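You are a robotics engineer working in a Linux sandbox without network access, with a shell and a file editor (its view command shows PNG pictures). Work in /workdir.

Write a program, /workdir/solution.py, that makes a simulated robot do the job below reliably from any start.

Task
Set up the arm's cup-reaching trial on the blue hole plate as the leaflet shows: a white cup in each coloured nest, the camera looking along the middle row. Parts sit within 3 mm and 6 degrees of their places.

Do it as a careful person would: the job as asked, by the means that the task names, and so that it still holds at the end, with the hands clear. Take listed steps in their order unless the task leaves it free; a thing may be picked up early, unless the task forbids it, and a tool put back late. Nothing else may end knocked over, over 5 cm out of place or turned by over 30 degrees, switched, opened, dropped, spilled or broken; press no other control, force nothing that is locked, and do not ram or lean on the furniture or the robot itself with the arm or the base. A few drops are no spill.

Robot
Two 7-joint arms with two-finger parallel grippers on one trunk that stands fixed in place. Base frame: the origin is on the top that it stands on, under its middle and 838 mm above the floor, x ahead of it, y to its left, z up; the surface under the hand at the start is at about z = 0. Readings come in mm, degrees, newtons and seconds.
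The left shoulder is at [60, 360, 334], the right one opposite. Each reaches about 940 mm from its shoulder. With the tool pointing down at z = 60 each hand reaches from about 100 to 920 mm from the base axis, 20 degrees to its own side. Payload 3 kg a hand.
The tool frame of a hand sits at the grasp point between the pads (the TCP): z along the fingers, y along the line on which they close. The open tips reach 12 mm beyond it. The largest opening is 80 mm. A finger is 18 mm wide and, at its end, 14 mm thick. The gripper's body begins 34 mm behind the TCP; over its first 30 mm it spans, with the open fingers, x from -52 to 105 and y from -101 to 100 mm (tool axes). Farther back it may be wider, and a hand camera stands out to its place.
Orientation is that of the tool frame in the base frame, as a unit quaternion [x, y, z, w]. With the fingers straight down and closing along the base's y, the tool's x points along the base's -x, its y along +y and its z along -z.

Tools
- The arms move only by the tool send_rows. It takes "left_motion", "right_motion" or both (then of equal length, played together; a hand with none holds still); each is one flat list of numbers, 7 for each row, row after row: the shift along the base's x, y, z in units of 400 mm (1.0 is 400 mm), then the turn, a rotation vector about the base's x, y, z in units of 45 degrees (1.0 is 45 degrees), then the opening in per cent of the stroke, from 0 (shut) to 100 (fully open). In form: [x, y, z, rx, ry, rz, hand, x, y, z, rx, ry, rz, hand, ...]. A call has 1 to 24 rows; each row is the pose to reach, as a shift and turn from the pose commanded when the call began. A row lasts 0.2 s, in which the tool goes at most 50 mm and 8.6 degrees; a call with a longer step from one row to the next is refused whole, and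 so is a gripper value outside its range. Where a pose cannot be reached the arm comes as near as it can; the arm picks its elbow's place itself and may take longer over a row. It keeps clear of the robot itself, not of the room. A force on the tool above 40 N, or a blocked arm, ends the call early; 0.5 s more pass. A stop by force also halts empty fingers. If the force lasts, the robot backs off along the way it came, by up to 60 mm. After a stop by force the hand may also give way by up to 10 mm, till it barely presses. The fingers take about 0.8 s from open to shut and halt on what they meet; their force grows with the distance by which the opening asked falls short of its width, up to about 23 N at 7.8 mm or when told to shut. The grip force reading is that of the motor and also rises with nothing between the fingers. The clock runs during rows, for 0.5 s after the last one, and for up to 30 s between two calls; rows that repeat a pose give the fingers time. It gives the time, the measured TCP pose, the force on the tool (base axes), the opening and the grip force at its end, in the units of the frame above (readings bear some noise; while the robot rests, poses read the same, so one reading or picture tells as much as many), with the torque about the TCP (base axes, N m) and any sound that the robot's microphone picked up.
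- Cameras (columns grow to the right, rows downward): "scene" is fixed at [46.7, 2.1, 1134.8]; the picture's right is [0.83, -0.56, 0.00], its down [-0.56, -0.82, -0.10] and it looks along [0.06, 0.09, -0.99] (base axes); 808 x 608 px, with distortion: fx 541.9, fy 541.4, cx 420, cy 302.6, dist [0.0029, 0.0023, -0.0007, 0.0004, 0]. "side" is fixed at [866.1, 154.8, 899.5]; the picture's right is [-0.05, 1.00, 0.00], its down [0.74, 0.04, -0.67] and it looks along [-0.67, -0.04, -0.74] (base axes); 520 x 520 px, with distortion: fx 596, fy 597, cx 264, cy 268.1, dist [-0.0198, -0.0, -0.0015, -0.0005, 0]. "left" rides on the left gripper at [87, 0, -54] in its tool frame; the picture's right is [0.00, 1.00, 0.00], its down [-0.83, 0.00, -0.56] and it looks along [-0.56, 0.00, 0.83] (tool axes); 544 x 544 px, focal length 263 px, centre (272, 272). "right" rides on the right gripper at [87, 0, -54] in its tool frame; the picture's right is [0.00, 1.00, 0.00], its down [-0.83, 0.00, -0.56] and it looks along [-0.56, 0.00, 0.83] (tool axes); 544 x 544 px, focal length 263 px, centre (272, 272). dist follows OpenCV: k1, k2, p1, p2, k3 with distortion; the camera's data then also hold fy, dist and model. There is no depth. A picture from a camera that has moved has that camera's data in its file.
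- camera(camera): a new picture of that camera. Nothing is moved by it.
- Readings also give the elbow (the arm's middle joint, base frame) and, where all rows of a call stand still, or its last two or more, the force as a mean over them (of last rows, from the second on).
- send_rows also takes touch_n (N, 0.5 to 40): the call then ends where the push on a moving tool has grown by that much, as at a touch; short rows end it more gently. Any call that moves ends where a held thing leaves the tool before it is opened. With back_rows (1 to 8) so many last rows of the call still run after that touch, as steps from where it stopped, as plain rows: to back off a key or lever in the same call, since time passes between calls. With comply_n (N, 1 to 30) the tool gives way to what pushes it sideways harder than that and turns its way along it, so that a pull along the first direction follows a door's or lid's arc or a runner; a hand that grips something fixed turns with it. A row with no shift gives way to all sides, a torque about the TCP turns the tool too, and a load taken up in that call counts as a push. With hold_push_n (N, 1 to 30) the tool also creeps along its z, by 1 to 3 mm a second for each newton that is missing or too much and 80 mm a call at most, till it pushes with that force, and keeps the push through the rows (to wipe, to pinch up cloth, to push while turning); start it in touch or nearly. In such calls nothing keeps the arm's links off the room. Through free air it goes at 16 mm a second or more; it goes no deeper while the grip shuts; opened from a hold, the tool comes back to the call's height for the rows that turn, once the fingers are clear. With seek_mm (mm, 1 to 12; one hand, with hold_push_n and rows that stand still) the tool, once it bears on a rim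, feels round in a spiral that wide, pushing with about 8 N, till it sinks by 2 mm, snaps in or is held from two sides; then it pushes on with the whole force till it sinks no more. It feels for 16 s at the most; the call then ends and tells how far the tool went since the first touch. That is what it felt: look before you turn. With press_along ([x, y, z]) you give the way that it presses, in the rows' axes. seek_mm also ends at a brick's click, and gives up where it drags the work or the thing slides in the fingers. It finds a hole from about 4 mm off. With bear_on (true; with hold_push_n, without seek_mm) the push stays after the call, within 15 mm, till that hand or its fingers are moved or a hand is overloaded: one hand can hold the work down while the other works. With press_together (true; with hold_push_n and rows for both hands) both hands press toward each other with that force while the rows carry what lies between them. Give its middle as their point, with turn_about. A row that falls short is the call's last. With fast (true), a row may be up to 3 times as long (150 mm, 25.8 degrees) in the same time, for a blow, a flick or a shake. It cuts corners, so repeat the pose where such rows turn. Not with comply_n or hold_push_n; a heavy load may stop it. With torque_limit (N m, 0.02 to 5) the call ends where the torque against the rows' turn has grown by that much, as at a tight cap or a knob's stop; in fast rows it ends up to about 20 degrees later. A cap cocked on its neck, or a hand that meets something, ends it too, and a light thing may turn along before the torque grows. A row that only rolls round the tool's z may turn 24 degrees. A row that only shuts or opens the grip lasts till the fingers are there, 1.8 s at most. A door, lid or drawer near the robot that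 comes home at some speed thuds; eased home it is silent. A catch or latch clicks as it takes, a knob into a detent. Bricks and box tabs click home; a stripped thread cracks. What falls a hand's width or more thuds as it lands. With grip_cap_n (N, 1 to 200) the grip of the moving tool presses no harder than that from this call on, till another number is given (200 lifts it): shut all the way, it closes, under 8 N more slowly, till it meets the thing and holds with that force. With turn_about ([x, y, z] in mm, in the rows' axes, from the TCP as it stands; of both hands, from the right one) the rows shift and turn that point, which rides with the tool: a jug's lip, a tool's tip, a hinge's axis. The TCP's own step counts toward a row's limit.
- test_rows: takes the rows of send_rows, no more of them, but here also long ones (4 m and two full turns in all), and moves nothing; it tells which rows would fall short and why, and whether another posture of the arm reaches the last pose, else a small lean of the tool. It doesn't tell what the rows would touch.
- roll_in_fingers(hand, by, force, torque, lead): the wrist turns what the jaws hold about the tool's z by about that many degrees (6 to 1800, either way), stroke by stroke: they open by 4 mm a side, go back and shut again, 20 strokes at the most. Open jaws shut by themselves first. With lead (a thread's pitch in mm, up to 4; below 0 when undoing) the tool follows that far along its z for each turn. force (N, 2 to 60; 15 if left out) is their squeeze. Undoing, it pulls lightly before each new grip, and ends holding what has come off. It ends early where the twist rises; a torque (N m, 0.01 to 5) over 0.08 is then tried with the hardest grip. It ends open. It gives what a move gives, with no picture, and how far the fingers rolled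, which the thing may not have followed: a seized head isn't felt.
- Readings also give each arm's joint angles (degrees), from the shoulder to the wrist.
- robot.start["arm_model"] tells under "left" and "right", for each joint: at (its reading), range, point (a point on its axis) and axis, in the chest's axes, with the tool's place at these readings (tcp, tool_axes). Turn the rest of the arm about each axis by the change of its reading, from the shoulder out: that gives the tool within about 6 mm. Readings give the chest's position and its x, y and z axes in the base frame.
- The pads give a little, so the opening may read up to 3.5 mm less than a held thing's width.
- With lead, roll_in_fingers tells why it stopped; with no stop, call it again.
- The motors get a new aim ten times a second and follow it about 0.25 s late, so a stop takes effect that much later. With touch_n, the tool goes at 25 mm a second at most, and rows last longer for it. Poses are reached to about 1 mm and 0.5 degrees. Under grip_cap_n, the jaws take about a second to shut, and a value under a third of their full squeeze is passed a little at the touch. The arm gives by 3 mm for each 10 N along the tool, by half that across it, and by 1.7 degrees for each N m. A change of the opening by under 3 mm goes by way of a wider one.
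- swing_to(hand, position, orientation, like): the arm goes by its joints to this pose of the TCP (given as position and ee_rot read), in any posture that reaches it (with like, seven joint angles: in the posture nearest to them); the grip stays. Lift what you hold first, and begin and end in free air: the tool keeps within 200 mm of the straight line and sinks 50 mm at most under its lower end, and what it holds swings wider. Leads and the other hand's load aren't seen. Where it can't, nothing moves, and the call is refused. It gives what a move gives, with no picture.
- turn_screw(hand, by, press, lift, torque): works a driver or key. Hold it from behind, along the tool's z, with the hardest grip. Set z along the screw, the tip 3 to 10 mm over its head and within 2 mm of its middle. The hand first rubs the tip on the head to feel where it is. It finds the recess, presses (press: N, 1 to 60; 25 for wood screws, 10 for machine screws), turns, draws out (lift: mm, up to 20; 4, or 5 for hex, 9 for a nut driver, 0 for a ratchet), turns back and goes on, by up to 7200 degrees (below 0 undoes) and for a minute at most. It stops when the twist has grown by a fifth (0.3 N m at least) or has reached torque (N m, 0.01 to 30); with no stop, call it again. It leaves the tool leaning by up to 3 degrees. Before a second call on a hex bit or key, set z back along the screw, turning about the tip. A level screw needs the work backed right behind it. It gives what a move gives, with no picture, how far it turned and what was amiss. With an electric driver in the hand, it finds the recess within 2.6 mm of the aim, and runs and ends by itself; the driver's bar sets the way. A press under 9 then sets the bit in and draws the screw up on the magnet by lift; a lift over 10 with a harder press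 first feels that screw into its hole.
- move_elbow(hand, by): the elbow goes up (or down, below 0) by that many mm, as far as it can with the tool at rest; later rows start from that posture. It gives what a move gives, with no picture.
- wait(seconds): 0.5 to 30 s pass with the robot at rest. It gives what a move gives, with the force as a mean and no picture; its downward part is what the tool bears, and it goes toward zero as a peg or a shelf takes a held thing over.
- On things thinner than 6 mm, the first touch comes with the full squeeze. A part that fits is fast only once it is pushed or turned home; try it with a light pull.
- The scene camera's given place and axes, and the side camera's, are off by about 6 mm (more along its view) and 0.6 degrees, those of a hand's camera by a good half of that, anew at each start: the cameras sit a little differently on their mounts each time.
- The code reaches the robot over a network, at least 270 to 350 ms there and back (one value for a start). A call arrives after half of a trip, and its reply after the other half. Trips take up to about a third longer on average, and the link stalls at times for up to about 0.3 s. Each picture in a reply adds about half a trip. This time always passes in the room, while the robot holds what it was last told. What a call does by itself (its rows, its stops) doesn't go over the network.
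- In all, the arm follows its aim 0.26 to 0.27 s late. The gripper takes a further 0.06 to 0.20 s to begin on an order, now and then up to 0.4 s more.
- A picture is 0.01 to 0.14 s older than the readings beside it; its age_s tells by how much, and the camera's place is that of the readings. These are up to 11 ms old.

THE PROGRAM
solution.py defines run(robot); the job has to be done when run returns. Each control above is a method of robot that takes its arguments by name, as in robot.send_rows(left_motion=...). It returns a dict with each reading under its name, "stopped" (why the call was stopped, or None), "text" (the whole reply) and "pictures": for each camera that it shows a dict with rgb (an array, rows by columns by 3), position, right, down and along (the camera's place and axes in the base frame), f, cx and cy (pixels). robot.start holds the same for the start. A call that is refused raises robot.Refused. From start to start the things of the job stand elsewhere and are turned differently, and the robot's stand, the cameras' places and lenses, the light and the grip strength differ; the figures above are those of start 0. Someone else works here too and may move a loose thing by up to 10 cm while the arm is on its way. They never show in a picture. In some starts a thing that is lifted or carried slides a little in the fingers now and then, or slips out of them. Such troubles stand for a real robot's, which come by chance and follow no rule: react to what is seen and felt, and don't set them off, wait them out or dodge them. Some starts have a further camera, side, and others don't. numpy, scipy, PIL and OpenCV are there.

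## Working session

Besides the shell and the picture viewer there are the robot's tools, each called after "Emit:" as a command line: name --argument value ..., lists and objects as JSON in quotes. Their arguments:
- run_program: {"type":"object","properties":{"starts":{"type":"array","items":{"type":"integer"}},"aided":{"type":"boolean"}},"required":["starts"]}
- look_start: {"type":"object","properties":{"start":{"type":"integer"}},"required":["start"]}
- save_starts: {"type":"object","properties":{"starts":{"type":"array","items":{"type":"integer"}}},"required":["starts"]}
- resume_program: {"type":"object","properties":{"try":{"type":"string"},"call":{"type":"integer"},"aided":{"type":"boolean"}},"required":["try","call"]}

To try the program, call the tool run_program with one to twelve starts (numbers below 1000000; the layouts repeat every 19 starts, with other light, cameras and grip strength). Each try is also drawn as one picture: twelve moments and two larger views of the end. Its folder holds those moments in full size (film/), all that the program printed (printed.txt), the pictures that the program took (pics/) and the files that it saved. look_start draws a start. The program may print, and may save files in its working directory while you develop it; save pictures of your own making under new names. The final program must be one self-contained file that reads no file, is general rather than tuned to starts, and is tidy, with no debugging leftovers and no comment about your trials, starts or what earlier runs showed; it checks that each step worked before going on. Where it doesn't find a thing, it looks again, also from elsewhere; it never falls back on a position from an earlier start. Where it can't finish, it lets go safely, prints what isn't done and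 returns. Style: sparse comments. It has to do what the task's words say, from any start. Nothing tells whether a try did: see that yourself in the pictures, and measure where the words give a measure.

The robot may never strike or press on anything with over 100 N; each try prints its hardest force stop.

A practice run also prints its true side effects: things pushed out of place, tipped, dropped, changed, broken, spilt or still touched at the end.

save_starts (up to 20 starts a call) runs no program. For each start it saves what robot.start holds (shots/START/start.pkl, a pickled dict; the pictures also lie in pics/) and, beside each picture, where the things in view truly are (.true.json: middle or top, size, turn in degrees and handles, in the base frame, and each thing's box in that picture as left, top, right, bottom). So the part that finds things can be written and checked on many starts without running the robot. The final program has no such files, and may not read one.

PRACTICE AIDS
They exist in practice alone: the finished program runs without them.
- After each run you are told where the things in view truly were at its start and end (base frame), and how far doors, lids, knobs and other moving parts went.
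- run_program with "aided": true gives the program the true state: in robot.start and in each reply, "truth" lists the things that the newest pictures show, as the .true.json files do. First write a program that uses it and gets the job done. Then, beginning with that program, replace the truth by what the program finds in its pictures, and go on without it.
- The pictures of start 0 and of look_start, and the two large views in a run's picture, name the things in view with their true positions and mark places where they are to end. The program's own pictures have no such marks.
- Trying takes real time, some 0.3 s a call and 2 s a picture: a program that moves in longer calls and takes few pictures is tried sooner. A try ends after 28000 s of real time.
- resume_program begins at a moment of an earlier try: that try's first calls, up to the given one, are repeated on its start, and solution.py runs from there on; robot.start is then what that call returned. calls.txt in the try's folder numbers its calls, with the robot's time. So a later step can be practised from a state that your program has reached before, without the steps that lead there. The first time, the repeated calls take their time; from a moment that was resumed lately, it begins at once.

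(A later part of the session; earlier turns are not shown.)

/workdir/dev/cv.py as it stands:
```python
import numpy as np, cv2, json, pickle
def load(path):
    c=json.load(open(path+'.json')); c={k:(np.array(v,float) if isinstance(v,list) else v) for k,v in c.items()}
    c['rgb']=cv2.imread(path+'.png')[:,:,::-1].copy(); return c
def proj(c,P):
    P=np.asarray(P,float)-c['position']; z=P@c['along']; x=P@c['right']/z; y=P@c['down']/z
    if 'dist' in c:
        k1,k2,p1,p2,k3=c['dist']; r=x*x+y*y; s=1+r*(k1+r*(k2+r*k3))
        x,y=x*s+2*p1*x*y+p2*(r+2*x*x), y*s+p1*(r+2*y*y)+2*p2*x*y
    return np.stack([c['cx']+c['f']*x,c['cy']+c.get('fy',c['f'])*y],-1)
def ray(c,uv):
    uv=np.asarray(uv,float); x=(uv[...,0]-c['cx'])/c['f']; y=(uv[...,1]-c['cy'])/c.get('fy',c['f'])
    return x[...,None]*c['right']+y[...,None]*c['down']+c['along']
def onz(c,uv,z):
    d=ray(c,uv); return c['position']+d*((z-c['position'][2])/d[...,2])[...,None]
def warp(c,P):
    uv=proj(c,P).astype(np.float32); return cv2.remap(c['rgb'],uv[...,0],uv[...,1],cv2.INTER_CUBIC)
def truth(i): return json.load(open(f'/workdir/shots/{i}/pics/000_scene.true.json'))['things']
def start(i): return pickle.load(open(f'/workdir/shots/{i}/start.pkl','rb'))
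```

```bash
cd /workdir; cat src/40_vision.py src/45_fit.py src/50_world.py
```

```text
# ---------------------------------------------------------------- pictures

def ramp(value, low, high):
    return np.clip((value - low) / (high - low), 0, 1).astype(np.float32)


def blur(image, sigma):
    return cv2.GaussianBlur(image, (0, 0), sigma)


def paint_maps(rgb):
    """How much each pixel looks like each paint, after balancing the picture on its grey areas."""
    rgb = blur(rgb.astype(np.float32), .7) + 6
    upper = rgb[:340:4, ::4].reshape(-1, 3)
    grey = np.median(upper[upper.max(1) < 1.4 * upper.min(1)], 0)
    r, g, b = np.log(rgb / grey).transpose(2, 0, 1)
    light, tint = np.maximum(np.maximum(r, g), b), np.maximum(np.maximum(r, g), b) - np.minimum(np.minimum(r, g), b)
    plain = ramp(tint, .4, .22)
    return {'red': ramp(r - g, .3, .55) * ramp(g - b, .45, .25),
            'yellow': ramp(g - b, .25, .55) * ramp(r - g, -.05, .05),
            'green': ramp(g - r, .12, .35) * ramp(g - b, -.05, .08),
            'blue': ramp(b - r, .25, .45) * ramp(b - g, .03, .12),
            'black': ramp(light, -.45, -.8) * ramp(tint, .6, .4),
            'white': plain * ramp(light, -.7, -.3)}


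def edge_fields(rgb):
    """Edge strength and doubled direction, evened out so that faint edges count too; sharp and blurred."""
    light = blur((rgb.astype(np.float32) / 255) ** 2.2, .7)
    scale = 32 * (blur(light, 3.) + .004) ** .7
    gx, gy = (cv2.Scharr(light, cv2.CV_32F, *order) / scale for order in ((1, 0), (0, 1)))
    field = np.dstack([(gx * gx - gy * gy).mean(2), 2 * (gx * gy).mean(2)])
    strength = np.linalg.norm(field, axis=2) ** .5
    floor = .025 + 2 * np.median(strength[:340])
    level = blur(cv2.dilate(strength, np.ones((3, 3))), 1.)
    sharp = field / ((strength + 1e-6) * np.hypot(level, floor))[..., None]
    return [sharp, 1.6 * blur(sharp, 1.5), 2.6 * blur(sharp, 3.)]


def project(points, place, optics):
    (focal, cx, cy), place = optics, place.astype(points.dtype)
    x, y, z = place[:3, :3].T @ (points.reshape(-1, 3).T - place[:3, 3:])
    scale = focal / np.maximum(z, 1)
    return np.stack([cx + x * scale, cy + y * scale], -1).reshape(points.shape[:-1] + (2,))


class View:
    def __init__(self, picture, hand, width, robot_solids):
        self.hand, self.robot_solids = hand, robot_solids
        self.given = self.place = pose(picture['position'], np.array([picture[k] for k in ('right', 'down', 'along')]).T)
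        self.optics = float(picture['f']), float(picture['cx']) - .5, float(picture['cy']) - .5
        rgb = np.asarray(picture['rgb'], np.uint8)
        self.blueness = rgb[..., 2].astype(np.float32)
        self.open = self.beside_fingers(width, rgb.shape[:2])
        self.paints = {paint: image * self.open for paint, image in paint_maps(rgb).items()}
        self.edges = [np.dstack([field, np.ones_like(self.open)]) * self.open[..., None] for field in edge_fields(rgb)]

    def beside_fingers(self, width, shape):
        mask = np.ones(shape, np.float32)
        for side in (1, -1):
            for piece in FINGER_OUTLINES:
                corners = (piece + (0, width / 2, 0)) * (1, side, 1)
                cv2.fillConvexPoly(mask, cv2.convexHull(project(corners, HAND_CAMERA, self.optics).round().astype(np.int32)), 0)
        mask[int(.93 * shape[0]):] = 0
        mask[[0, 1]] = mask[:, [0, 1, -2, -1]] = 0
        return mask

    def project(self, points):
        return project(points, self.place, self.optics)

    def sample(self, image, points):
        return self.pixels(image, self.project(points))

    @staticmethod
    def pixels(image, uv):
        count = uv.size // 2
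        flat = np.zeros((count // 512 + 1, 512, 2), np.float32)
        flat.reshape(-1, 2)[:count] = np.clip(uv.reshape(-1, 2), -9, 9999)
        values = cv2.remap(image, flat, None, cv2.INTER_LINEAR).reshape((-1,) + image.shape[2:])
        return values[:count].reshape(uv.shape[:-1] + image.shape[2:])


def seen_share(views, paint, points):
    """The share of the views that show this paint at each point."""
    return (sum(view.sample(view.paints[paint], points) for view in views)
            / (sum(view.sample(view.open, points) for view in views) + .3))


def level_grid(xs, ys, z):
    return np.stack(np.meshgrid(xs, ys, [z], indexing='ij'), -1)[:, :, 0].astype(float)


# ---------------------------------------------------------------- the plate, and the cameras' mounts

def rough_plate(views):
    grid = level_grid(np.arange(0, 700, 3), np.arange(-500, 500, 3), DECK)
    count, labels, stats, _ = cv2.connectedComponentsWithStats(np.uint8(seen_share(views, 'blue', grid) > .5))
    if count < 2 or stats[1:, 4].max() * 9 < 20000:
        return None
    centre, size, angle = cv2.minAreaRect(np.float32(grid[labels == 1 + stats[1:, 4].argmax()][:, :2]))
    options = [pose((*centre, 0), turn(2, rad(angle + 90 * (size[0] > size[1]) + half))) for half in (0, 180)]
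    stripe = level_grid(np.arange(-90, -60, 2), np.arange(-130, 130, 10), DECK)
    return max(options, key=lambda T: seen_share(views, 'yellow', carry(T, stripe)).sum()) @ pose((-4, 0, 0))


def spot_holes(view, plate):
    """The plate's open holes, each as its place on the plate and its pixel."""
    found, steps = [], np.arange(-18, 18.1, .5)
    patch = level_grid(steps, steps, 0)
    for hole in HOLES.values():
        points = carry(plate, patch + hole)
        sight = view.place[:3, 3] - spot(plate, hole)
        if view.sample(view.open, points).min() < 1 or sight[2] < .55 * np.linalg.norm(sight):
            continue
        blueness, blue = view.sample(view.blueness, points), view.sample(view.paints['blue'], points) > .5
        if blue.mean() < .6:
            continue
        count, labels = cv2.connectedComponents(np.uint8(blueness < .7 * np.median(blueness[blue])))
        for label in range(1, count):
            blob = patch[labels == label]
            centre = blob.mean(0)
            reach = np.linalg.norm(patch - centre, axis=2)
            if (60 < len(blob) / 4 < 165 and reach[labels == label].max() < 1.22 * np.sqrt(len(blob) / 4 / np.pi)
                    and blue[(reach > 9) & (reach < 11)].mean() > .8):
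                found.append([*hole, *view.project(spot(plate, hole + centre))])
    return np.array(found)


def fit_mounts(sightings, plate):
    """Fits the plate's pose and both cameras' mounts to all the holes seen so far."""
    def unpack(x):
        mounts = {hand: pose(m[:3], Rot.from_rotvec(m[3:] / 600).as_matrix()) for hand, m in zip(SIDE, x[4:].reshape(2, 6))}
        return pose((*(plate[:2, 3] + x[:2]), x[2]), turn(2, x[3] / 200) @ plate[:3, :3]), mounts

    def misses(x):
        T, mounts = unpack(x)
        out = [(project(carry(T, holes[:, :3]), given @ mounts[hand], optics) - holes[:, 3:]).ravel()
               for hand, given, optics, holes in sightings]
        return np.concatenate(out + [x[2:3], .01 * x[:4], .08 * x[4:]])

    return unpack(least_squares(misses, np.zeros(16), loss='soft_l1', f_scale=.3).x)


# ---------------------------------------------------------------- fitting shapes to pictures

FREE, FLAT = np.eye(6), np.eye(6)[[0, 1, 5]]


def in_plain_view(view, points, solids):
    eye, centre = view.place[:3, 3], points.mean(0)
    reach, spread = np.linalg.norm(eye - centre), np.linalg.norm(points - centre, axis=1).max()
    steps = np.r_[3:40:4, 40:reach - 40:10]
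    line = centre + np.outer(steps, unit(eye - centre))
    near = [solid for solid in solids + view.robot_solids if distance([solid], line, spread + 9).min() < spread + 8]
    return distance(near, points[:, None] + unit(eye - points)[:, None] * steps[:, None], 1.).min(1) > -.5


def glimpses(shape, T, views, solids):
    """For each view, the shape's edge and surface points that nothing hides."""
    out = []
    for view in views:
        eye = view.place[:3, 3]
        reach = np.linalg.norm(eye - spot(T, shape.middle))
        if reach > 600 + shape.radius or view.sample(view.open, carry(T, shape.balls[:, :3])).mean() < .15:
            continue
        points, ways, painted, bare = shape.outline(spot(np.linalg.inv(T), eye))
        if len(points) > 5:
            seen = np.split(in_plain_view(view, carry(T, np.vstack([points, painted, bare])), solids),
                            np.cumsum([len(points), len(painted)]))
            if seen[0].sum() > 5:
                out.append((view, min(1, (330 / reach) ** 2), points[seen[0]], ways[seen[0]], painted[seen[1]], bare[seen[2]]))
    return out


def edge_support(view, level, points, ways):
    uv = view.project(points)
    du, dv = np.moveaxis(view.project(points + ways) - uv, -1, 0)
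    field = view.pixels(view.edges[level], uv)
    support = (field[..., 0] * (dv * dv - du * du) - 2 * field[..., 1] * du * dv) / (du * du + dv * dv + 1e-9)
    return support.sum(-1), field[..., 2].sum(-1)


def paint_support(view, paint, points):
    if not points.size:
        return np.zeros((2, len(points)))
    return view.sample(view.paints[paint], points).sum(-1), view.sample(view.open, points).sum(-1)


def verdict(tally):
    """How well a pose agrees with the pictures: 0.4 and more where the thing is, 0.2 and less elsewhere."""
    edges, edge_count, painted, painted_count, stained, bare_count = tally
    colour = (painted + .7) / (painted_count + 1) - stained / (bare_count + 1)
    return edges / (edge_count + 12) * (.2 + .8 * np.clip(colour, 0, 1))


def match(shape, seen, poses, level=0):
    tally = np.zeros((6, len(poses)))
    for view, weight, points, ways, painted, bare in seen:
        tally += weight * np.array([*edge_support(view, level, carry(poses, points), ways @ np.swapaxes(poses[:, :3, :3], 1, 2)),
                                    *paint_support(view, shape.paint, carry(poses, painted)),
                                    *paint_support(view, shape.paint, carry(poses, bare))])
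    return verdict(tally)


def nudged(T, pivot, twists):
    """T shifted (mm) and turned about the pivot (degrees)."""
    return pose(pivot + twists[..., :3], Rot.from_rotvec(twists[..., 3:], degrees=True).as_matrix()) @ pose(-pivot) @ T


def refine(shape, T, views, solids, freedoms, levels=(2, 1, 0)):
    """Climbs to the best match near T. Each row of `freedoms` is a twist the size of the doubt along it."""
    rng, spread, score = np.random.default_rng(0), np.eye(len(freedoms)), 0.
    for level in levels:
        seen = glimpses(shape, T, views, solids)
        pivot, mean = spot(T, shape.middle), np.zeros(len(freedoms))
        for _ in range(3 if level else 5):
            tries = rng.multivariate_normal(mean, spread, 25 * len(freedoms))
            tries[0] = mean
            scores = match(shape, seen, nudged(T, pivot, tries @ freedoms), level)
            best = tries[np.argsort(-scores)[:4 * len(freedoms)]]
            spread = .8 * (best - mean).T @ (best - mean) / len(best) + .1 * spread
            mean, score = best.mean(0), scores.max()
        T = nudged(T, pivot, mean @ freedoms)
        spread += .02 * np.eye(len(freedoms))
    return T, score


def loose(T, shift, lean):
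    return np.vstack([shift * FREE[:3], lean * np.c_[np.zeros((2, 3)), T[:3, :2].T]])


def find_leaflet(views, plate):
    places = level_grid(np.arange(60, 400, 8), np.arange(-350, 350, 8), 0).reshape(-1, 3)
    poses = (plate @ pose(places[:, None], turn(2, rad(np.arange(-45, 46, 3))))).reshape(-1, 4, 4)
    blue = np.concatenate([seen_share(views, 'blue', carry(some, LEAFLET.drawings)).mean(1) for some in np.array_split(poses, 8)])
    poses = poses[np.argsort(-blue)[:600]]
    scores = match(LEAFLET, [(view, 1, *LEAFLET.outline(None)) for view in views], poses, 2)
    return max((refine(LEAFLET, T, views, [], FLAT * [[6], [6], [2]], (2, 1)) for T in poses[np.argsort(-scores)[:3]]),
               key=lambda fit: fit[1])


@functools.cache
def sketches(shape):
    """A few edge and surface points of the shape as seen from every tenth degree off its axis."""
    outlines = [shape.outline(shape.middle + 350 * np.array([np.sin(a), 0, np.cos(a)])) for a in rad(np.arange(.1, 181, 10))]
    few = [[part[np.linspace(0, len(part) - 1, count).astype(int)] if len(part) else np.full((count, 3), 1e4)
            for part, count in zip(outline, (36, 36, 6, 6))] for outline in outlines]
    points, ways, painted, bare = (np.array(part) for part in zip(*few))
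    return np.concatenate([ways, points - shape.middle, painted - shape.middle, bare - shape.middle], 1, dtype=np.float32)


def rough_match(shape, poses, views):
    centres, axes, tally = np.float32(spot(poses, shape.middle)), poses[:, :3, 2], np.zeros((6, len(poses)))
    for view in views:
        sight = view.place[:3, 3] - centres
        reach = np.linalg.norm(sight, axis=1)
        within = np.flatnonzero((view.sample(view.open, centres[:, None])[:, 0] > 0) & (reach < 620))
        for k in np.array_split(within, 1 + len(within) // 3000) if len(within) else []:
            rise = (sight[k] * axes[k]).sum(1)
            toward = unit(sight[k] - rise[:, None] * axes[k])
            table = sketches(shape)[np.degrees(np.arccos(rise / (reach[k] + 1e-3)) / 10).round().astype(int)]
            table = table @ np.float32(np.stack([toward, np.cross(axes[k], toward), axes[k]], 1))
            points, painted, bare = np.split(table[:, 36:] + centres[k, None], (36, 42), 1)
            tally[:, k] += np.minimum(1, (330 / reach[k]) ** 2) * [
                *edge_support(view, 2, points, table[:, :36]), *paint_support(view, shape.paint, painted),
                *paint_support(view, shape.paint, bare)]
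    return verdict(tally)


def likely_poses(shape, views, plate, solids):
    """Resting poses all over the table that look most like the shape, best first."""
    floor = carry(plate, level_grid(np.arange(-360, 400, 6), np.arange(-480, 500, 6), 0))
    floor = floor + DECK * UP * (distance(solids, floor + 10 * UP) < 0)[..., None]
    tinges = [cv2.dilate(view.paints[shape.paint], np.ones((9, 9))) for view in views]
    poses = [plate @ pose(np.array(list(HOLES.values()) + RAIL_HOLES) - PEG * UP)]
    for lean, height in shape.rests:
        anchors = floor + UP * (height + (shape.anchor - shape.middle[2]) * np.cos(rad(lean)))
        share = sum(view.sample(tinge, anchors) for view, tinge in zip(views, tinges)) / (
            sum(view.sample(view.open, anchors) for view in views) + .5)
        anchors = anchors[(share > .25) & (distance(solids, anchors) > 8)]
        if len(anchors) > 400 and lean % 180:
            anchors = anchors[np.argsort(-rough_match(BLOB, pose(anchors - BLOB.middle), views))[:400]] if shape.paint == 'white' else anchors
        headings = rad(np.arange(0, 360, 15) if lean % 180 else [0])
        poses.append((pose(anchors[:, None], turn(2, headings) @ turn(1, rad(lean))) @ pose(-shape.anchor * UP)).reshape(-1, 4, 4))
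    poses = np.concatenate(poses)
    poses = poses[distance(solids, carry(poses, np.outer([PEG + 5, shape.length - 5], UP))).min(1) > 3]
    scores = rough_match(shape, poses, views)
    while len(poses) and scores.max() > 0:
        best = poses[scores.argmax()]
        yield best, scores.max()
        other = (np.linalg.norm(spot(poses, shape.middle) - spot(best, shape.middle), axis=1) > 16) | (poses[:, :3, 2] @ best[:3, 2] < .75)
        poses, scores = poses[other], scores[other]


# ---------------------------------------------------------------- what is known of the table

SURE, DOUBTFUL = .44, .3


def part_solids(name, T):
    return SHAPES[name].solids(T) + (LENS.solids(T @ LENS_MOUNT) if name == 'camera' else [])


def part_balls(name):
    if name != 'camera':
        return SHAPES[name].balls
    return np.vstack([CAMERA.balls, np.c_[carry(LENS_MOUNT, LENS.balls[:, :3]), LENS.balls[:, 3]]])


def aligned(T, axis):
    """T turned the short way, so that its z lies along the axis."""
    return pose(T[:3, 3], Rot.align_vectors([axis], [T[:3, 2]])[0].as_matrix() @ T[:3, :3])


def fit_lens(T, views, solids, headings=np.arange(0, 360, 15)):
    """Turns the trial camera about its axis to where its lens is seen."""
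    solids = solids + CAMERA.solids(T)
    lenses = T @ spin(2, rad(headings)) @ LENS_MOUNT
    lens = max(lenses, key=lambda L: match(LENS, glimpses(LENS, L, views, solids), L[None], 2)[0])
    seen = glimpses(LENS, lens, views, solids)
    lenses = lens @ np.linalg.inv(LENS_MOUNT) @ spin(2, rad(np.arange(-12, 12.1, .5))) @ LENS_MOUNT
    scores = match(LENS, seen, lenses, 1) + match(LENS, seen, lenses)
    return lenses[scores.argmax()] @ np.linalg.inv(LENS_MOUNT), scores.max() / 2


class World:
    def __init__(self):
        self.plate = self.leaflet = None
        self.mounts = {hand: np.eye(4) for hand in SIDE}
        self.parts, self.views, self.sightings = {}, [], []

    def missing(self):
        return [name for name in SHAPES if name not in self.parts]

    def solids(self, *without):
        """Everything in the way of an arm. What has not been found yet is given ample room."""
        if self.plate is None:
            return TRUNK + walls(pose((210, 60, 0)), 470) + [box((-900, -900, -200), (1100, 900, 268))]
        stand = LEAFLET.solids(self.leaflet) if self.leaflet is not None else [box((130, -400, 0), (500, 400, 268), self.plate)]
        return fixtures(self.plate) + walls(self.plate) + stand + [
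            solid for name, T in self.parts.items() if name not in without for solid in part_solids(name, T)]

    def hiding(self, *without):
        stand = LEAFLET.solids(self.leaflet) if self.leaflet is not None else []
        return fixtures(self.plate) + pedestal('left') + pedestal('right') + stand + [
            solid for name, T in self.parts.items() if name not in without for solid in part_solids(name, T)]

    def add(self, view):
        view.place = view.given @ self.mounts[view.hand]
        self.views = self.views[-11:] + [view]
        if self.plate is not None:
            self.calibrate([view])

    def calibrate(self, views):
        for view in views:
            holes = spot_holes(view, self.plate)
            if len(holes) > 2:
                self.sightings.append((view.hand, view.given, view.optics, holes))
        self.plate, self.mounts = fit_mounts(self.sightings, self.plate)
        for view in self.views:
            view.place = view.given @ self.mounts[view.hand]

    def find_furniture(self):
        if self.plate is None:
            self.plate = rough_plate(self.views)
            for _ in range(2 if self.plate is not None else 0):
                self.sightings = []
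                self.calibrate(self.views)
            if len(self.sightings) < 3:
                self.plate = None
        if self.plate is not None and self.leaflet is None:
            T, score = find_leaflet(self.views, self.plate)
            self.leaflet = T if score > DOUBTFUL else None

    def fit(self, name, T, views, solids):
        """The best pose near T and its score; a pose that floats or sinks into something scores less."""
        shape = SHAPES[name]
        T, score = refine(shape, T, views, solids, loose(T, 4, 8))
        if tilt(T) < rad(8):
            T = aligned(T @ pose(shape.middle), UP) @ pose(-shape.middle)
            floors = self.plate[2, 3] + np.array([0, DECK - PEG, DECK] if shape is not CUP else [0, DECK]) - T[2, 3]
            drop = floors[np.abs(floors).argmin()]
            T, score = refine(shape, raised(T, drop * (abs(drop) < 4)), views, solids, FLAT[:2], (1, 0))
            score += .03
        if name == 'camera':
            T, lens_score = fit_lens(T, views, solids)
            score += .4 * (min(lens_score, .5) - .35)
        balls = part_balls(name)[:, :3]
        room = distance(solids, carry(T, balls[balls[:, 2] >= PEG] if tilt(T) < .1 and T[2, 3] > 2 and shape is not CUP else balls)).min()
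        return T, score - min(.03 * max(abs(room) - 2, 0), .2)

    def search(self, views, least):
        """Looks for the missing parts all over the table."""
        for name in self.missing():
            solids, best = self.hiding(), (None, least)
            for k, (T, _) in enumerate(itertools.islice(likely_poses(SHAPES[name], views, self.plate, solids), 12)):
                if k > 1 and best[1] > SURE:
                    break
                best = max(best, self.fit(name, T, views, solids), key=lambda fit: fit[1])
            if best[0] is not None:
                self.parts[name] = best[0]
                print(name, best[1])
```

```bash
cd /workdir; cat dev/data.py dev/ex.py dev/mock.py dev/t7.py dev/t4.py
```

```text
import sys,glob,pickle,json,time,os; sys.path.insert(0,'/workdir/dev')
import numpy as np, cv2
from cv import load, truth
from mont import mont
np.set_printoptions(suppress=True,precision=2,linewidth=190)
for f in sorted(glob.glob('/workdir/src/*.py')): exec(compile(open(f).read(),f,'exec'))
def survey_dir(i): return [d for d in sorted(glob.glob(f'/workdir/runs/0*_start{i}')) if os.path.basename(d)[:3] in ('008','009','010','011') and os.path.exists(d+'/log.pkl')][-1]
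def fake_arm(h,q):
    a=Arm.__new__(Arm); a.hand=h; a.q=q; return a
def survey(i):
    d=survey_dir(i); L=pickle.load(open(d+'/log.pkl','rb'))
    fs=sorted(f[:-4] for f in glob.glob(d+'/pics/*.png') if ('left' in f or 'right' in f) and '/000_' not in f)
    V=[]
    for f,l in zip(fs,L):
        p=load(f); o='left' if l[0]=='right' else 'right'
        v=View(p,l[0],l[3],fake_arm(l[0],l[1]).solids()[:12]+fake_arm(o,l[4]).solids()); v.rgb=p['rgb']; V.append(v)
    return V
def world(i):
    W=World()
    for v in survey(i): W.add(v)
    W.find_furniture(); return W
def calibrated(i):
    W=world(i); return W.views,W.plate,W.mounts

SURVEY = {'right': [(400, -270, 100), (230, -200, 20), (200, -130, 165), (400, -100, 180)],
          'left': [(400, 330, -100), (270, 270, -10), (210, 170, -170), (410, 200, -175)]}
def run(robot):
    import time, pickle
    arms = {h: Arm(robot, h) for h in SIDE}
    slab = [box((-400, -900, -100), (1100, 900, 268)), box((690, -900, 0), (1100, 900, 2000))]+TRUNK
    for a in arms.values():
        if a.tool[2, 3] < 330: a.slide(raised(a.tool, 330 - a.tool[2, 3]))
    def park(a):
        q = a.best_posture(pose((450, 470*SIDE[a.hand], 400), pointing_down(0)), slab)
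        a.travel(q, slab+arms['left' if a.hand == 'right' else 'right'].solids())
    log = []
    for a in arms.values():
        if a.tool[0, 3] > 520: a.slide(pose((500, a.tool[1, 3], 350), a.tool[:3, :3]))
    park(arms['left'])
    for h, o in (('right', 'left'), ('left', 'right')):
        a = arms[h]
        for x, y, yaw in SURVEY[h]:
            S = slab+arms[o].solids()
            t = time.process_time()
            q = a.best_posture(pose((x, y, 302), pointing_down(rad(yaw))), S)
            a.travel(q, S)
            robot.camera(camera=h)
            log.append((h, a.q, a.tool, a.width, arms[o].q, q))
        park(a)
    robot.camera(camera='scene')
    pickle.dump(log, open('log.pkl', 'wb'))
"""kinematic stand-in for the robot"""
import numpy as np, pickle
from scipy.spatial.transform import Rotation as Rot
class Mock:
    class Refused(Exception): pass
    def __init__(s, G, i, verbose=False):
        s.G=G; s.start=pickle.load(open(f'/workdir/shots/{i}/start.pkl','rb')); s.t=0; s.v=verbose; s.n=0
        s.q={h:np.radians(s.start[h+'_joint angles']) for h in ('left','right')}; s.w={h:80. for h in s.q}; s.held={h:0 for h in s.q}
    def reply(s,**k):
        r=dict(stopped=None,time=s.t,pictures={},text=''); s.n+=1
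        for h,q in s.q.items():
            T=s.G['frames'](h,q)[7]; r[h+'_position']=T[:3,3].tolist(); r[h+'_ee_rot']=Rot.from_matrix(T[:3,:3]).as_quat().tolist(); r[h+'_joint angles']=np.degrees(q).tolist(); r[h+'_width']=max(s.w[h],s.held[h])
        r.update(k); return r
    def swing_to(s,hand,position,orientation,like):
        q=np.radians(like); s.t+=1.2+np.abs(q-s.q[hand]).max()/np.radians(40); s.q[hand]=q
        if s.v: print('  swing',hand,np.round(position),np.round(like))
        return s.reply()
    def send_rows(s,left_motion=None,right_motion=None,**k):
        h='left' if left_motion else 'right'; rows=np.array(left_motion or right_motion).reshape(-1,7); assert len(rows)<=24
        d=np.diff(np.vstack([np.zeros(7),rows]),axis=0)
        assert np.linalg.norm(d[:,:3],axis=1).max()*400<=50 and np.linalg.norm(d[:,3:6],axis=1).max()*45<=8.6
        T=s.G['frames'](h,s.q[h])[7]; path=s.G['pose'](T[:3,3]+rows[:,:3]*400,Rot.from_rotvec(rows[:,3:6]*np.pi/4).as_matrix()@T[:3,:3])
        Q=s.G['follow'](h,s.q[h][None],np.concatenate([path,path[-1:]]))[0]
        if s.G['limit_room'](Q).min()<0: print('   MOCK: rows out of reach',h,np.degrees(Q[-1]).round())
        else: s.q[h]=Q[-1]
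        s.w[h]=rows[-1,6]*.8
        s.t+=.9+max(.2*len(rows),np.linalg.norm(rows[-1,:3])*400/25 if 'touch_n' in k else 0)
        return s.reply()
    def camera(s,camera): s.t+=.5; return dict(pictures={})
from t4 import *
import io,contextlib
for i in map(int,sys.argv[1:]):
    t0=time.time(); W=world(i); o=io.StringIO()
    with contextlib.redirect_stdout(o): W.search(W.views,DOUBTFUL)
    sc={l.rsplit(' ',1)[0]:float(l.split()[-1]) for l in o.getvalue().splitlines()}
    out=f'{i:2d} {time.time()-t0:3.0f}s'
    for n,sh in SHAPES.items():
        if n not in W.parts: out+=f' | {n} MISSING'; continue
        T=W.parts[n]; c=spot(T,sh.middle+((0,-3.3,0) if n=='camera' else 0)); t=min((t for t in truth(i) if SHAPES.get(NAMES.get(t['name'])) is sh),key=lambda t:np.linalg.norm(c-t['centre']))
        e=np.linalg.norm(c-t['centre']); dt=np.degrees(tilt(T))-t['tilt']
        out+=f' |{n[0]+n[-1]} {sc[n]:.2f} {e:.1f}'+(f'/{dt:.0f}d' if abs(dt)>1.5 else '')
        if n=='camera': out+=f" t{t['tilt']} y{(np.degrees(np.arctan2(T[1,0],T[0,0]))-t['yaw']+180)%360-180:.1f}"
    print(out,flush=True)
    pickle.dump((W.plate,W.leaflet,W.parts),open(f'/workdir/dev/w{i}.pkl','wb'))
from data import *
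NAMES={'tall post':'tall post','medium post':'medium post','short post':'short post','camera mast':'mast','green cup nest':'green nest','yellow cup nest':'yellow nest','red cup nest':'red nest','white trial camera':'camera','white trial cup':'cup 1'}
def draw(v,shape,T,size=260,gamma=.8):
    uv=v.project(spot(T,shape.middle)[None])[0]; d=np.linalg.norm(v.place[:3,3]-spot(T,shape.middle)); r=max(shape.length/2+12,42)*263/d*1.25; s=size/2/r
    A=np.array([[s,0,size/2-s*uv[0]],[0,s,size/2-s*uv[1]]]); im=cv2.warpAffine(v.rgb[:,:,::-1].copy(),A,(size,size),flags=cv2.INTER_CUBIC); im=np.uint8(255*(im/255.)**gamma)
    p,w,q,_=shape.outline(spot(np.linalg.inv(T),v.place[:3,3]))
    for x in v.project(carry(T,p))@A[:,:2].T+A[:,2]: cv2.circle(im,tuple(np.int32(x*8)),8,(255,0,255),-1,cv2.LINE_AA,3)
    return im
def tpose(t):
    sh=SHAPES[NAMES[t['name']]]; return sh,pose(t['centre'],turn(2,rad(t['yaw'])))@pose(-sh.middle)
if __name__=='__main__':
    V,P,M=calibrated(0); C=[]
    for f in sorted(glob.glob('/workdir/runs/00[34]_start0/pics/*.png')+glob.glob('/workdir/runs/006_start0/pics/038_left.png')):
        if '/000_' in f: continue
        p=load(f[:-4]); h='left' if 'left' in f else 'right'; v=View(p,h,80,[]); v.rgb=p['rgb']; v.place=v.given@M[h]; C.append(v)
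    ims=[]
    for t in truth(0):
        if t['name'] not in NAMES: continue
        sh,T=tpose(t); solids=[box((-80,-135,0),(80,135,18),P),box((-125,-241,0),(125,-209,18),P)]
        if t['tilt']:
            T=max([refine(sh,pose(t['centre'],turn(2,a)@turn(1,rad(t['tilt'])))@pose(-sh.middle),V,solids,loose(pose(R=turn(2,a)@turn(1,rad(t['tilt']))),3,6)) for a in np.arange(0,6.2,.52)],key=lambda r:r[1])[0]
        t0=time.time(); T,s=refine(sh,T,V+C,solids,loose(T,3,4)); 
        print(t['name'],t['centre'],spot(T,sh.middle),np.degrees(tilt(T)).round(1),round(s,2),round(time.time()-t0,2))
        g=sorted(glimpses(sh,T,C,solids),key=lambda g:np.linalg.norm(g[0].place[:3,3]-T[:3,3]))
        g=[x for x in g if x[0].sample(x[0].open,carry(T,x[2])).mean()>.9]
        if 'cup' in t['name'] and 'white' in t['name'] and t['centre'][0]>440: continue
        ims+=[draw(x[0],sh,T,380) for x in g[:2]]
    mont(ims,5,(380,380),'/workdir/dev/m1.png')
```

```bash
cd /workdir; cat dev/cv.py dev/mont.py; ls shots/0 shots/0/pics pics start0/pics; cat shots/0/pics/000_scene.true.json | head -c 3000; for i in $(seq 0 18); do ls shots/$i/pics | grep png | tr '\n' ' '; echo; done
```

```text
import numpy as np, cv2, json, pickle
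def load(path):
    c=json.load(open(path+'.json')); c={k:(np.array(v,float) if isinstance(v,list) else v) for k,v in c.items()}
    c['rgb']=cv2.imread(path+'.png')[:,:,::-1].copy(); return c
def proj(c,P):
    P=np.asarray(P,float)-c['position']; z=P@c['along']; x=P@c['right']/z; y=P@c['down']/z
    if 'dist' in c:
        k1,k2,p1,p2,k3=c['dist']; r=x*x+y*y; s=1+r*(k1+r*(k2+r*k3))
        x,y=x*s+2*p1*x*y+p2*(r+2*x*x), y*s+p1*(r+2*y*y)+2*p2*x*y
    return np.stack([c['cx']+c['f']*x,c['cy']+c.get('fy',c['f'])*y],-1)
def ray(c,uv):
    uv=np.asarray(uv,float); x=(uv[...,0]-c['cx'])/c['f']; y=(uv[...,1]-c['cy'])/c.get('fy',c['f'])
    return x[...,None]*c['right']+y[...,None]*c['down']+c['along']
def onz(c,uv,z):
    d=ray(c,uv); return c['position']+d*((z-c['position'][2])/d[...,2])[...,None]
def warp(c,P):
    uv=proj(c,P).astype(np.float32); return cv2.remap(c['rgb'],uv[...,0],uv[...,1],cv2.INTER_CUBIC)
def truth(i): return json.load(open(f'/workdir/shots/{i}/pics/000_scene.true.json'))['things']
def start(i): return pickle.load(open(f'/workdir/shots/{i}/start.pkl','rb'))
import cv2,numpy as np,sys
def mont(files,cols,size,out):
    ims=[]
    for f in files:
        im=cv2.imread(f) if isinstance(f,str) else f
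        s=min(size[0]/im.shape[1],size[1]/im.shape[0])
        im=cv2.resize(im,None,fx=s,fy=s,interpolation=cv2.INTER_AREA if s<1 else cv2.INTER_CUBIC)
        c=np.zeros((size[1],size[0],3),np.uint8); c[:im.shape[0],:im.shape[1]]=im[:size[1],:size[0]]
        if isinstance(f,str): cv2.putText(c,f[-32:],(3,14),0,.5,(0,255,255),1)
        ims.append(c)
    while len(ims)%cols: ims.append(np.zeros_like(ims[0]))
    cv2.imwrite(out,np.vstack([np.hstack(ims[i:i+cols]) for i in range(0,len(ims),cols)]))
if __name__=='__main__':
    mont(sys.argv[5:],int(sys.argv[2]),(int(sys.argv[3]),int(sys.argv[4])),sys.argv[1])
pics:

shots/0:
pics
start.pkl

shots/0/pics:
000_left.json
000_left.png
000_left.true.json
000_right.json
000_right.png
000_right.true.json
000_scene.json
000_scene.png
000_scene.true.json
000_side.json
000_side.png
000_side.true.json

start0/pics:
000_left.json
000_left.png
000_right.json
000_right.png
000_scene.json
000_scene.png
000_side.json
000_side.png
{"time_s": 0.0, "things": [{"name": "short post", "centre": [416.0, 66.0, 22.0], "size": [26.0, 26.0, 44.0], "yaw": -50.0, "tilt": 0, "foot_top_z": [0.0, 44.0], "box": [537, 217, 553, 233]}, {"name": "red cup nest", "centre": [298.0, 400.0, 15.0], "size": [52.0, 52.0, 29.0], "yaw": 6.0, "tilt": 0, "foot_top_z": [0.0, 29.0], "box": [395, 118, 419, 144]}, {"name": "white trial cup", "centre": [138.0, 195.0, 25.0], "size": [54.0, 52.0, 50.0], "yaw": 92.0, "tilt": 0, "foot_top_z": [0.0, 51.0], "box": [387, 236, 412, 263]}, {"name": "medium post", "centre": [176.0, -25.0, 13.0], "size": [26.0, 26.0, 69.0], "yaw": -91.0, "tilt": 90, "foot_top_z": [-3.0, 29.0], "box": [458, 316, 490, 342]}, {"name": "yellow cup nest", "centre": [406.0, -42.0, 14.0], "size": [52.0, 52.0, 29.0], "yaw": -82.0, "tilt": 34, "foot_top_z":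 [-15.0, 43.0], "box": [560, 257, 584, 283]}, {"name": "white trial cup", "centre": [452.0, 385.0, 25.0], "size": [54.0, 52.0, 50.0], "yaw": 59.0, "tilt": 0, "foot_top_z": [0.0, 51.0], "box": [458, 79, 484, 110]}, {"name": "tall post", "centre": [21.0, -126.0, 47.0], "size": [26.0, 26.0, 94.0], "yaw": 143.0, "tilt": 0, "foot_top_z": [0.0, 94.0], "box": [436, 405, 452, 423]}, {"name": "green cup nest", "centre": [100.0, 11.0, 15.0], "size": [52.0, 52.0, 29.0], "yaw": 111.0, "tilt": 0, "foot_top_z": [0.0, 29.0], "box": [423, 321, 448, 347]}, {"name": "white trial cup", "centre": [437.0, 149.0, 25.0], "size": [54.0, 52.0, 50.0], "yaw": -3.0, "tilt": 0, "foot_top_z": [0.0, 51.0], "box": [518, 172, 545, 201]}, {"name": "camera mast", "centre": [415.0, -165.0, 69.0], "size": [26.0, 26.0, 129.0], "yaw": -90.0, "tilt": 0, "foot_top_z": [4.0, 133.0], "box": [603, 306, 638, 323]}, {"name": "white trial camera", "centre": [337.0, 221.0, 39.0], "size": [46.0, 52.0, 77.0], "yaw": -121.0, "tilt": 0, "foot_top_z": [0.0, 77.0], "box": [459, 171, 484, 199]}, {"name": "leaflet", "centre": [613.0, 21.0, 133.0], "size": [420.0, 193.0, 265.0], "yaw": -83.0, "tilt": 0, "foot_top_z": [0.0, 265.0], "box": [529, 36, 724, 296]}]}000_left.png 000_right.png 000_scene.png 000_side.png 
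000_left.png 000_right.png 000_scene.png 000_side.png 
000_left.png 000_right.png 000_scene.png 000_side.png 
000_left.png 000_right.png 000_scene.png 000_side.png 
000_left.png 000_right.png 000_scene.png 000_side.png 
000_left.png 000_right.png 000_scene.png 000_side.png 
000_left.png 000_right.png 000_scene.png 000_side.png 
000_left.png 000_right.png 000_scene.png 000_side.png 
000_left.png 000_right.png 000_scene.png 000_side.png 
000_left.png 000_right.png 000_scene.png 000_side.png 
000_left.png 000_right.png 000_scene.png 000_side.png 
000_left.png 000_right.png 000_scene.png 000_side.png 
000_left.png 000_right.png 000_scene.png 000_side.png 
000_left.png 000_right.png 000_scene.png 000_side.png 
000_left.png 000_right.png 000_scene.png 000_side.png 
000_left.png 000_right.png 000_scene.png 000_side.png 
000_left.png 000_right.png 000_scene.png 000_side.png 
000_left.png 000_right.png 000_scene.png 000_side.png 
000_left.png 000_right.png 000_scene.png 000_side.png 
```

View /workdir/start0/pics/000_scene.png

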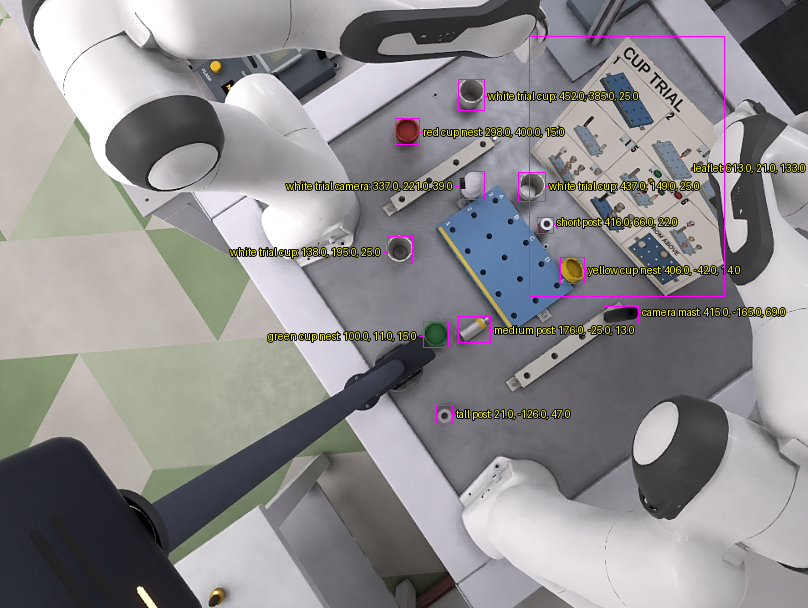

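View /workdir/start0/pics/000_side.png

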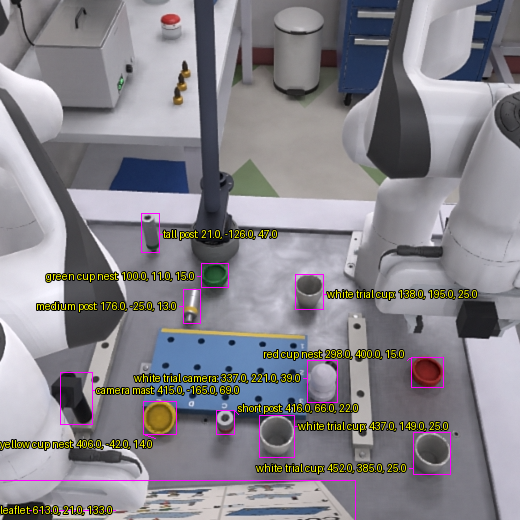

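```bash
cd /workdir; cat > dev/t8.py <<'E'
from data import *
ab={'tall post':'Tp','medium post':'Mp','short post':'Sp','camera mast':'Ma','green cup nest':'Gn','yellow cup nest':'Yn','red cup nest':'Rn','white trial camera':'Ca','white trial cup':'Cu','leaflet':'Le'}
for i in range(19):
    s=pickle.load(open(f'/workdir/shots/{i}/start.pkl','rb'))
    print(i,' '.join(f"{ab.get(t['name'],t['name'])}({t['centre'][0]:.0f},{t['centre'][1]:.0f},{t['centre'][2]:.0f}"+(f",t{t['tilt']}" if t['tilt'] else '')+")" for t in sorted(truth(i),key=lambda t:ab.get(t['name'],t['name']))), 'L',np.round(s['left_position']),'R',np.round(s['right_position']), 'scene',np.round(s['pictures']['scene']['position']))
E
python3 dev/t8.py
```

```text
0 Ca(337,221,39) Cu(138,195,25) Cu(452,385,25) Cu(437,149,25) Gn(100,11,15) Le(613,21,133) Ma(415,-165,69) Mp(176,-25,13,t90) Rn(298,400,15) Sp(416,66,22) Tp(21,-126,47) Yn(406,-42,14,t34) L [433. 355. 335.] R [644. -75. 272.] scene [  47.    2. 1135.]Traceback (most recent call last):
  File "/workdir/dev/t8.py", line 5, in <module>
    print(i,' '.join(f"{ab.get(t['name'],t['name'])}({t['centre'][0]:.0f},{t['centre'][1]:.0f},{t['centre'][2]:.0f}"+(f",t{t['tilt']}" if t['tilt'] else '')+")" for t in sorted(truth(i),key=lambda t:ab.get(t['name'],t['name']))), 'L',np.round(s['left_position']),'R',np.round(s['right_position']), 'scene',np.round(s['pictures']['scene']['position']))
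            ~~~~~~~~^^^^^^^^^^^^^^^^^^^^^^^^^^^^^^^^^^^^^^^^^^^^^^^^^^^^^^^^^^^^^^^^^^^^^^^^^^^^^^^^^^^^^^^^^^^^^^^^^^^^^^^^^^^^^^^^^^^^^^^^^^^^^^^^^^^^^^^^^^^^^^^^^^^^^^^^^^^^^^^^^^^^^^^^^^^^^^^^^^^^^^^^^^^^^^^^^^^^^^^^^^^^^^^^
  File "/workdir/dev/t8.py", line 5, in <genexpr>
    print(i,' '.join(f"{ab.get(t['name'],t['name'])}({t['centre'][0]:.0f},{t['centre'][1]:.0f},{t['centre'][2]:.0f}"+(f",t{t['tilt']}" if t['tilt'] else '')+")" for t in sorted(truth(i),key=lambda t:ab.get(t['name'],t['name']))), 'L',np.round(s['left_position']),'R',np.round(s['right_position']), 'scene',np.round(s['pictures']['scene']['position']))
                                                                                                                                          ~^^^^^^^^
KeyError: 'tilt'
```

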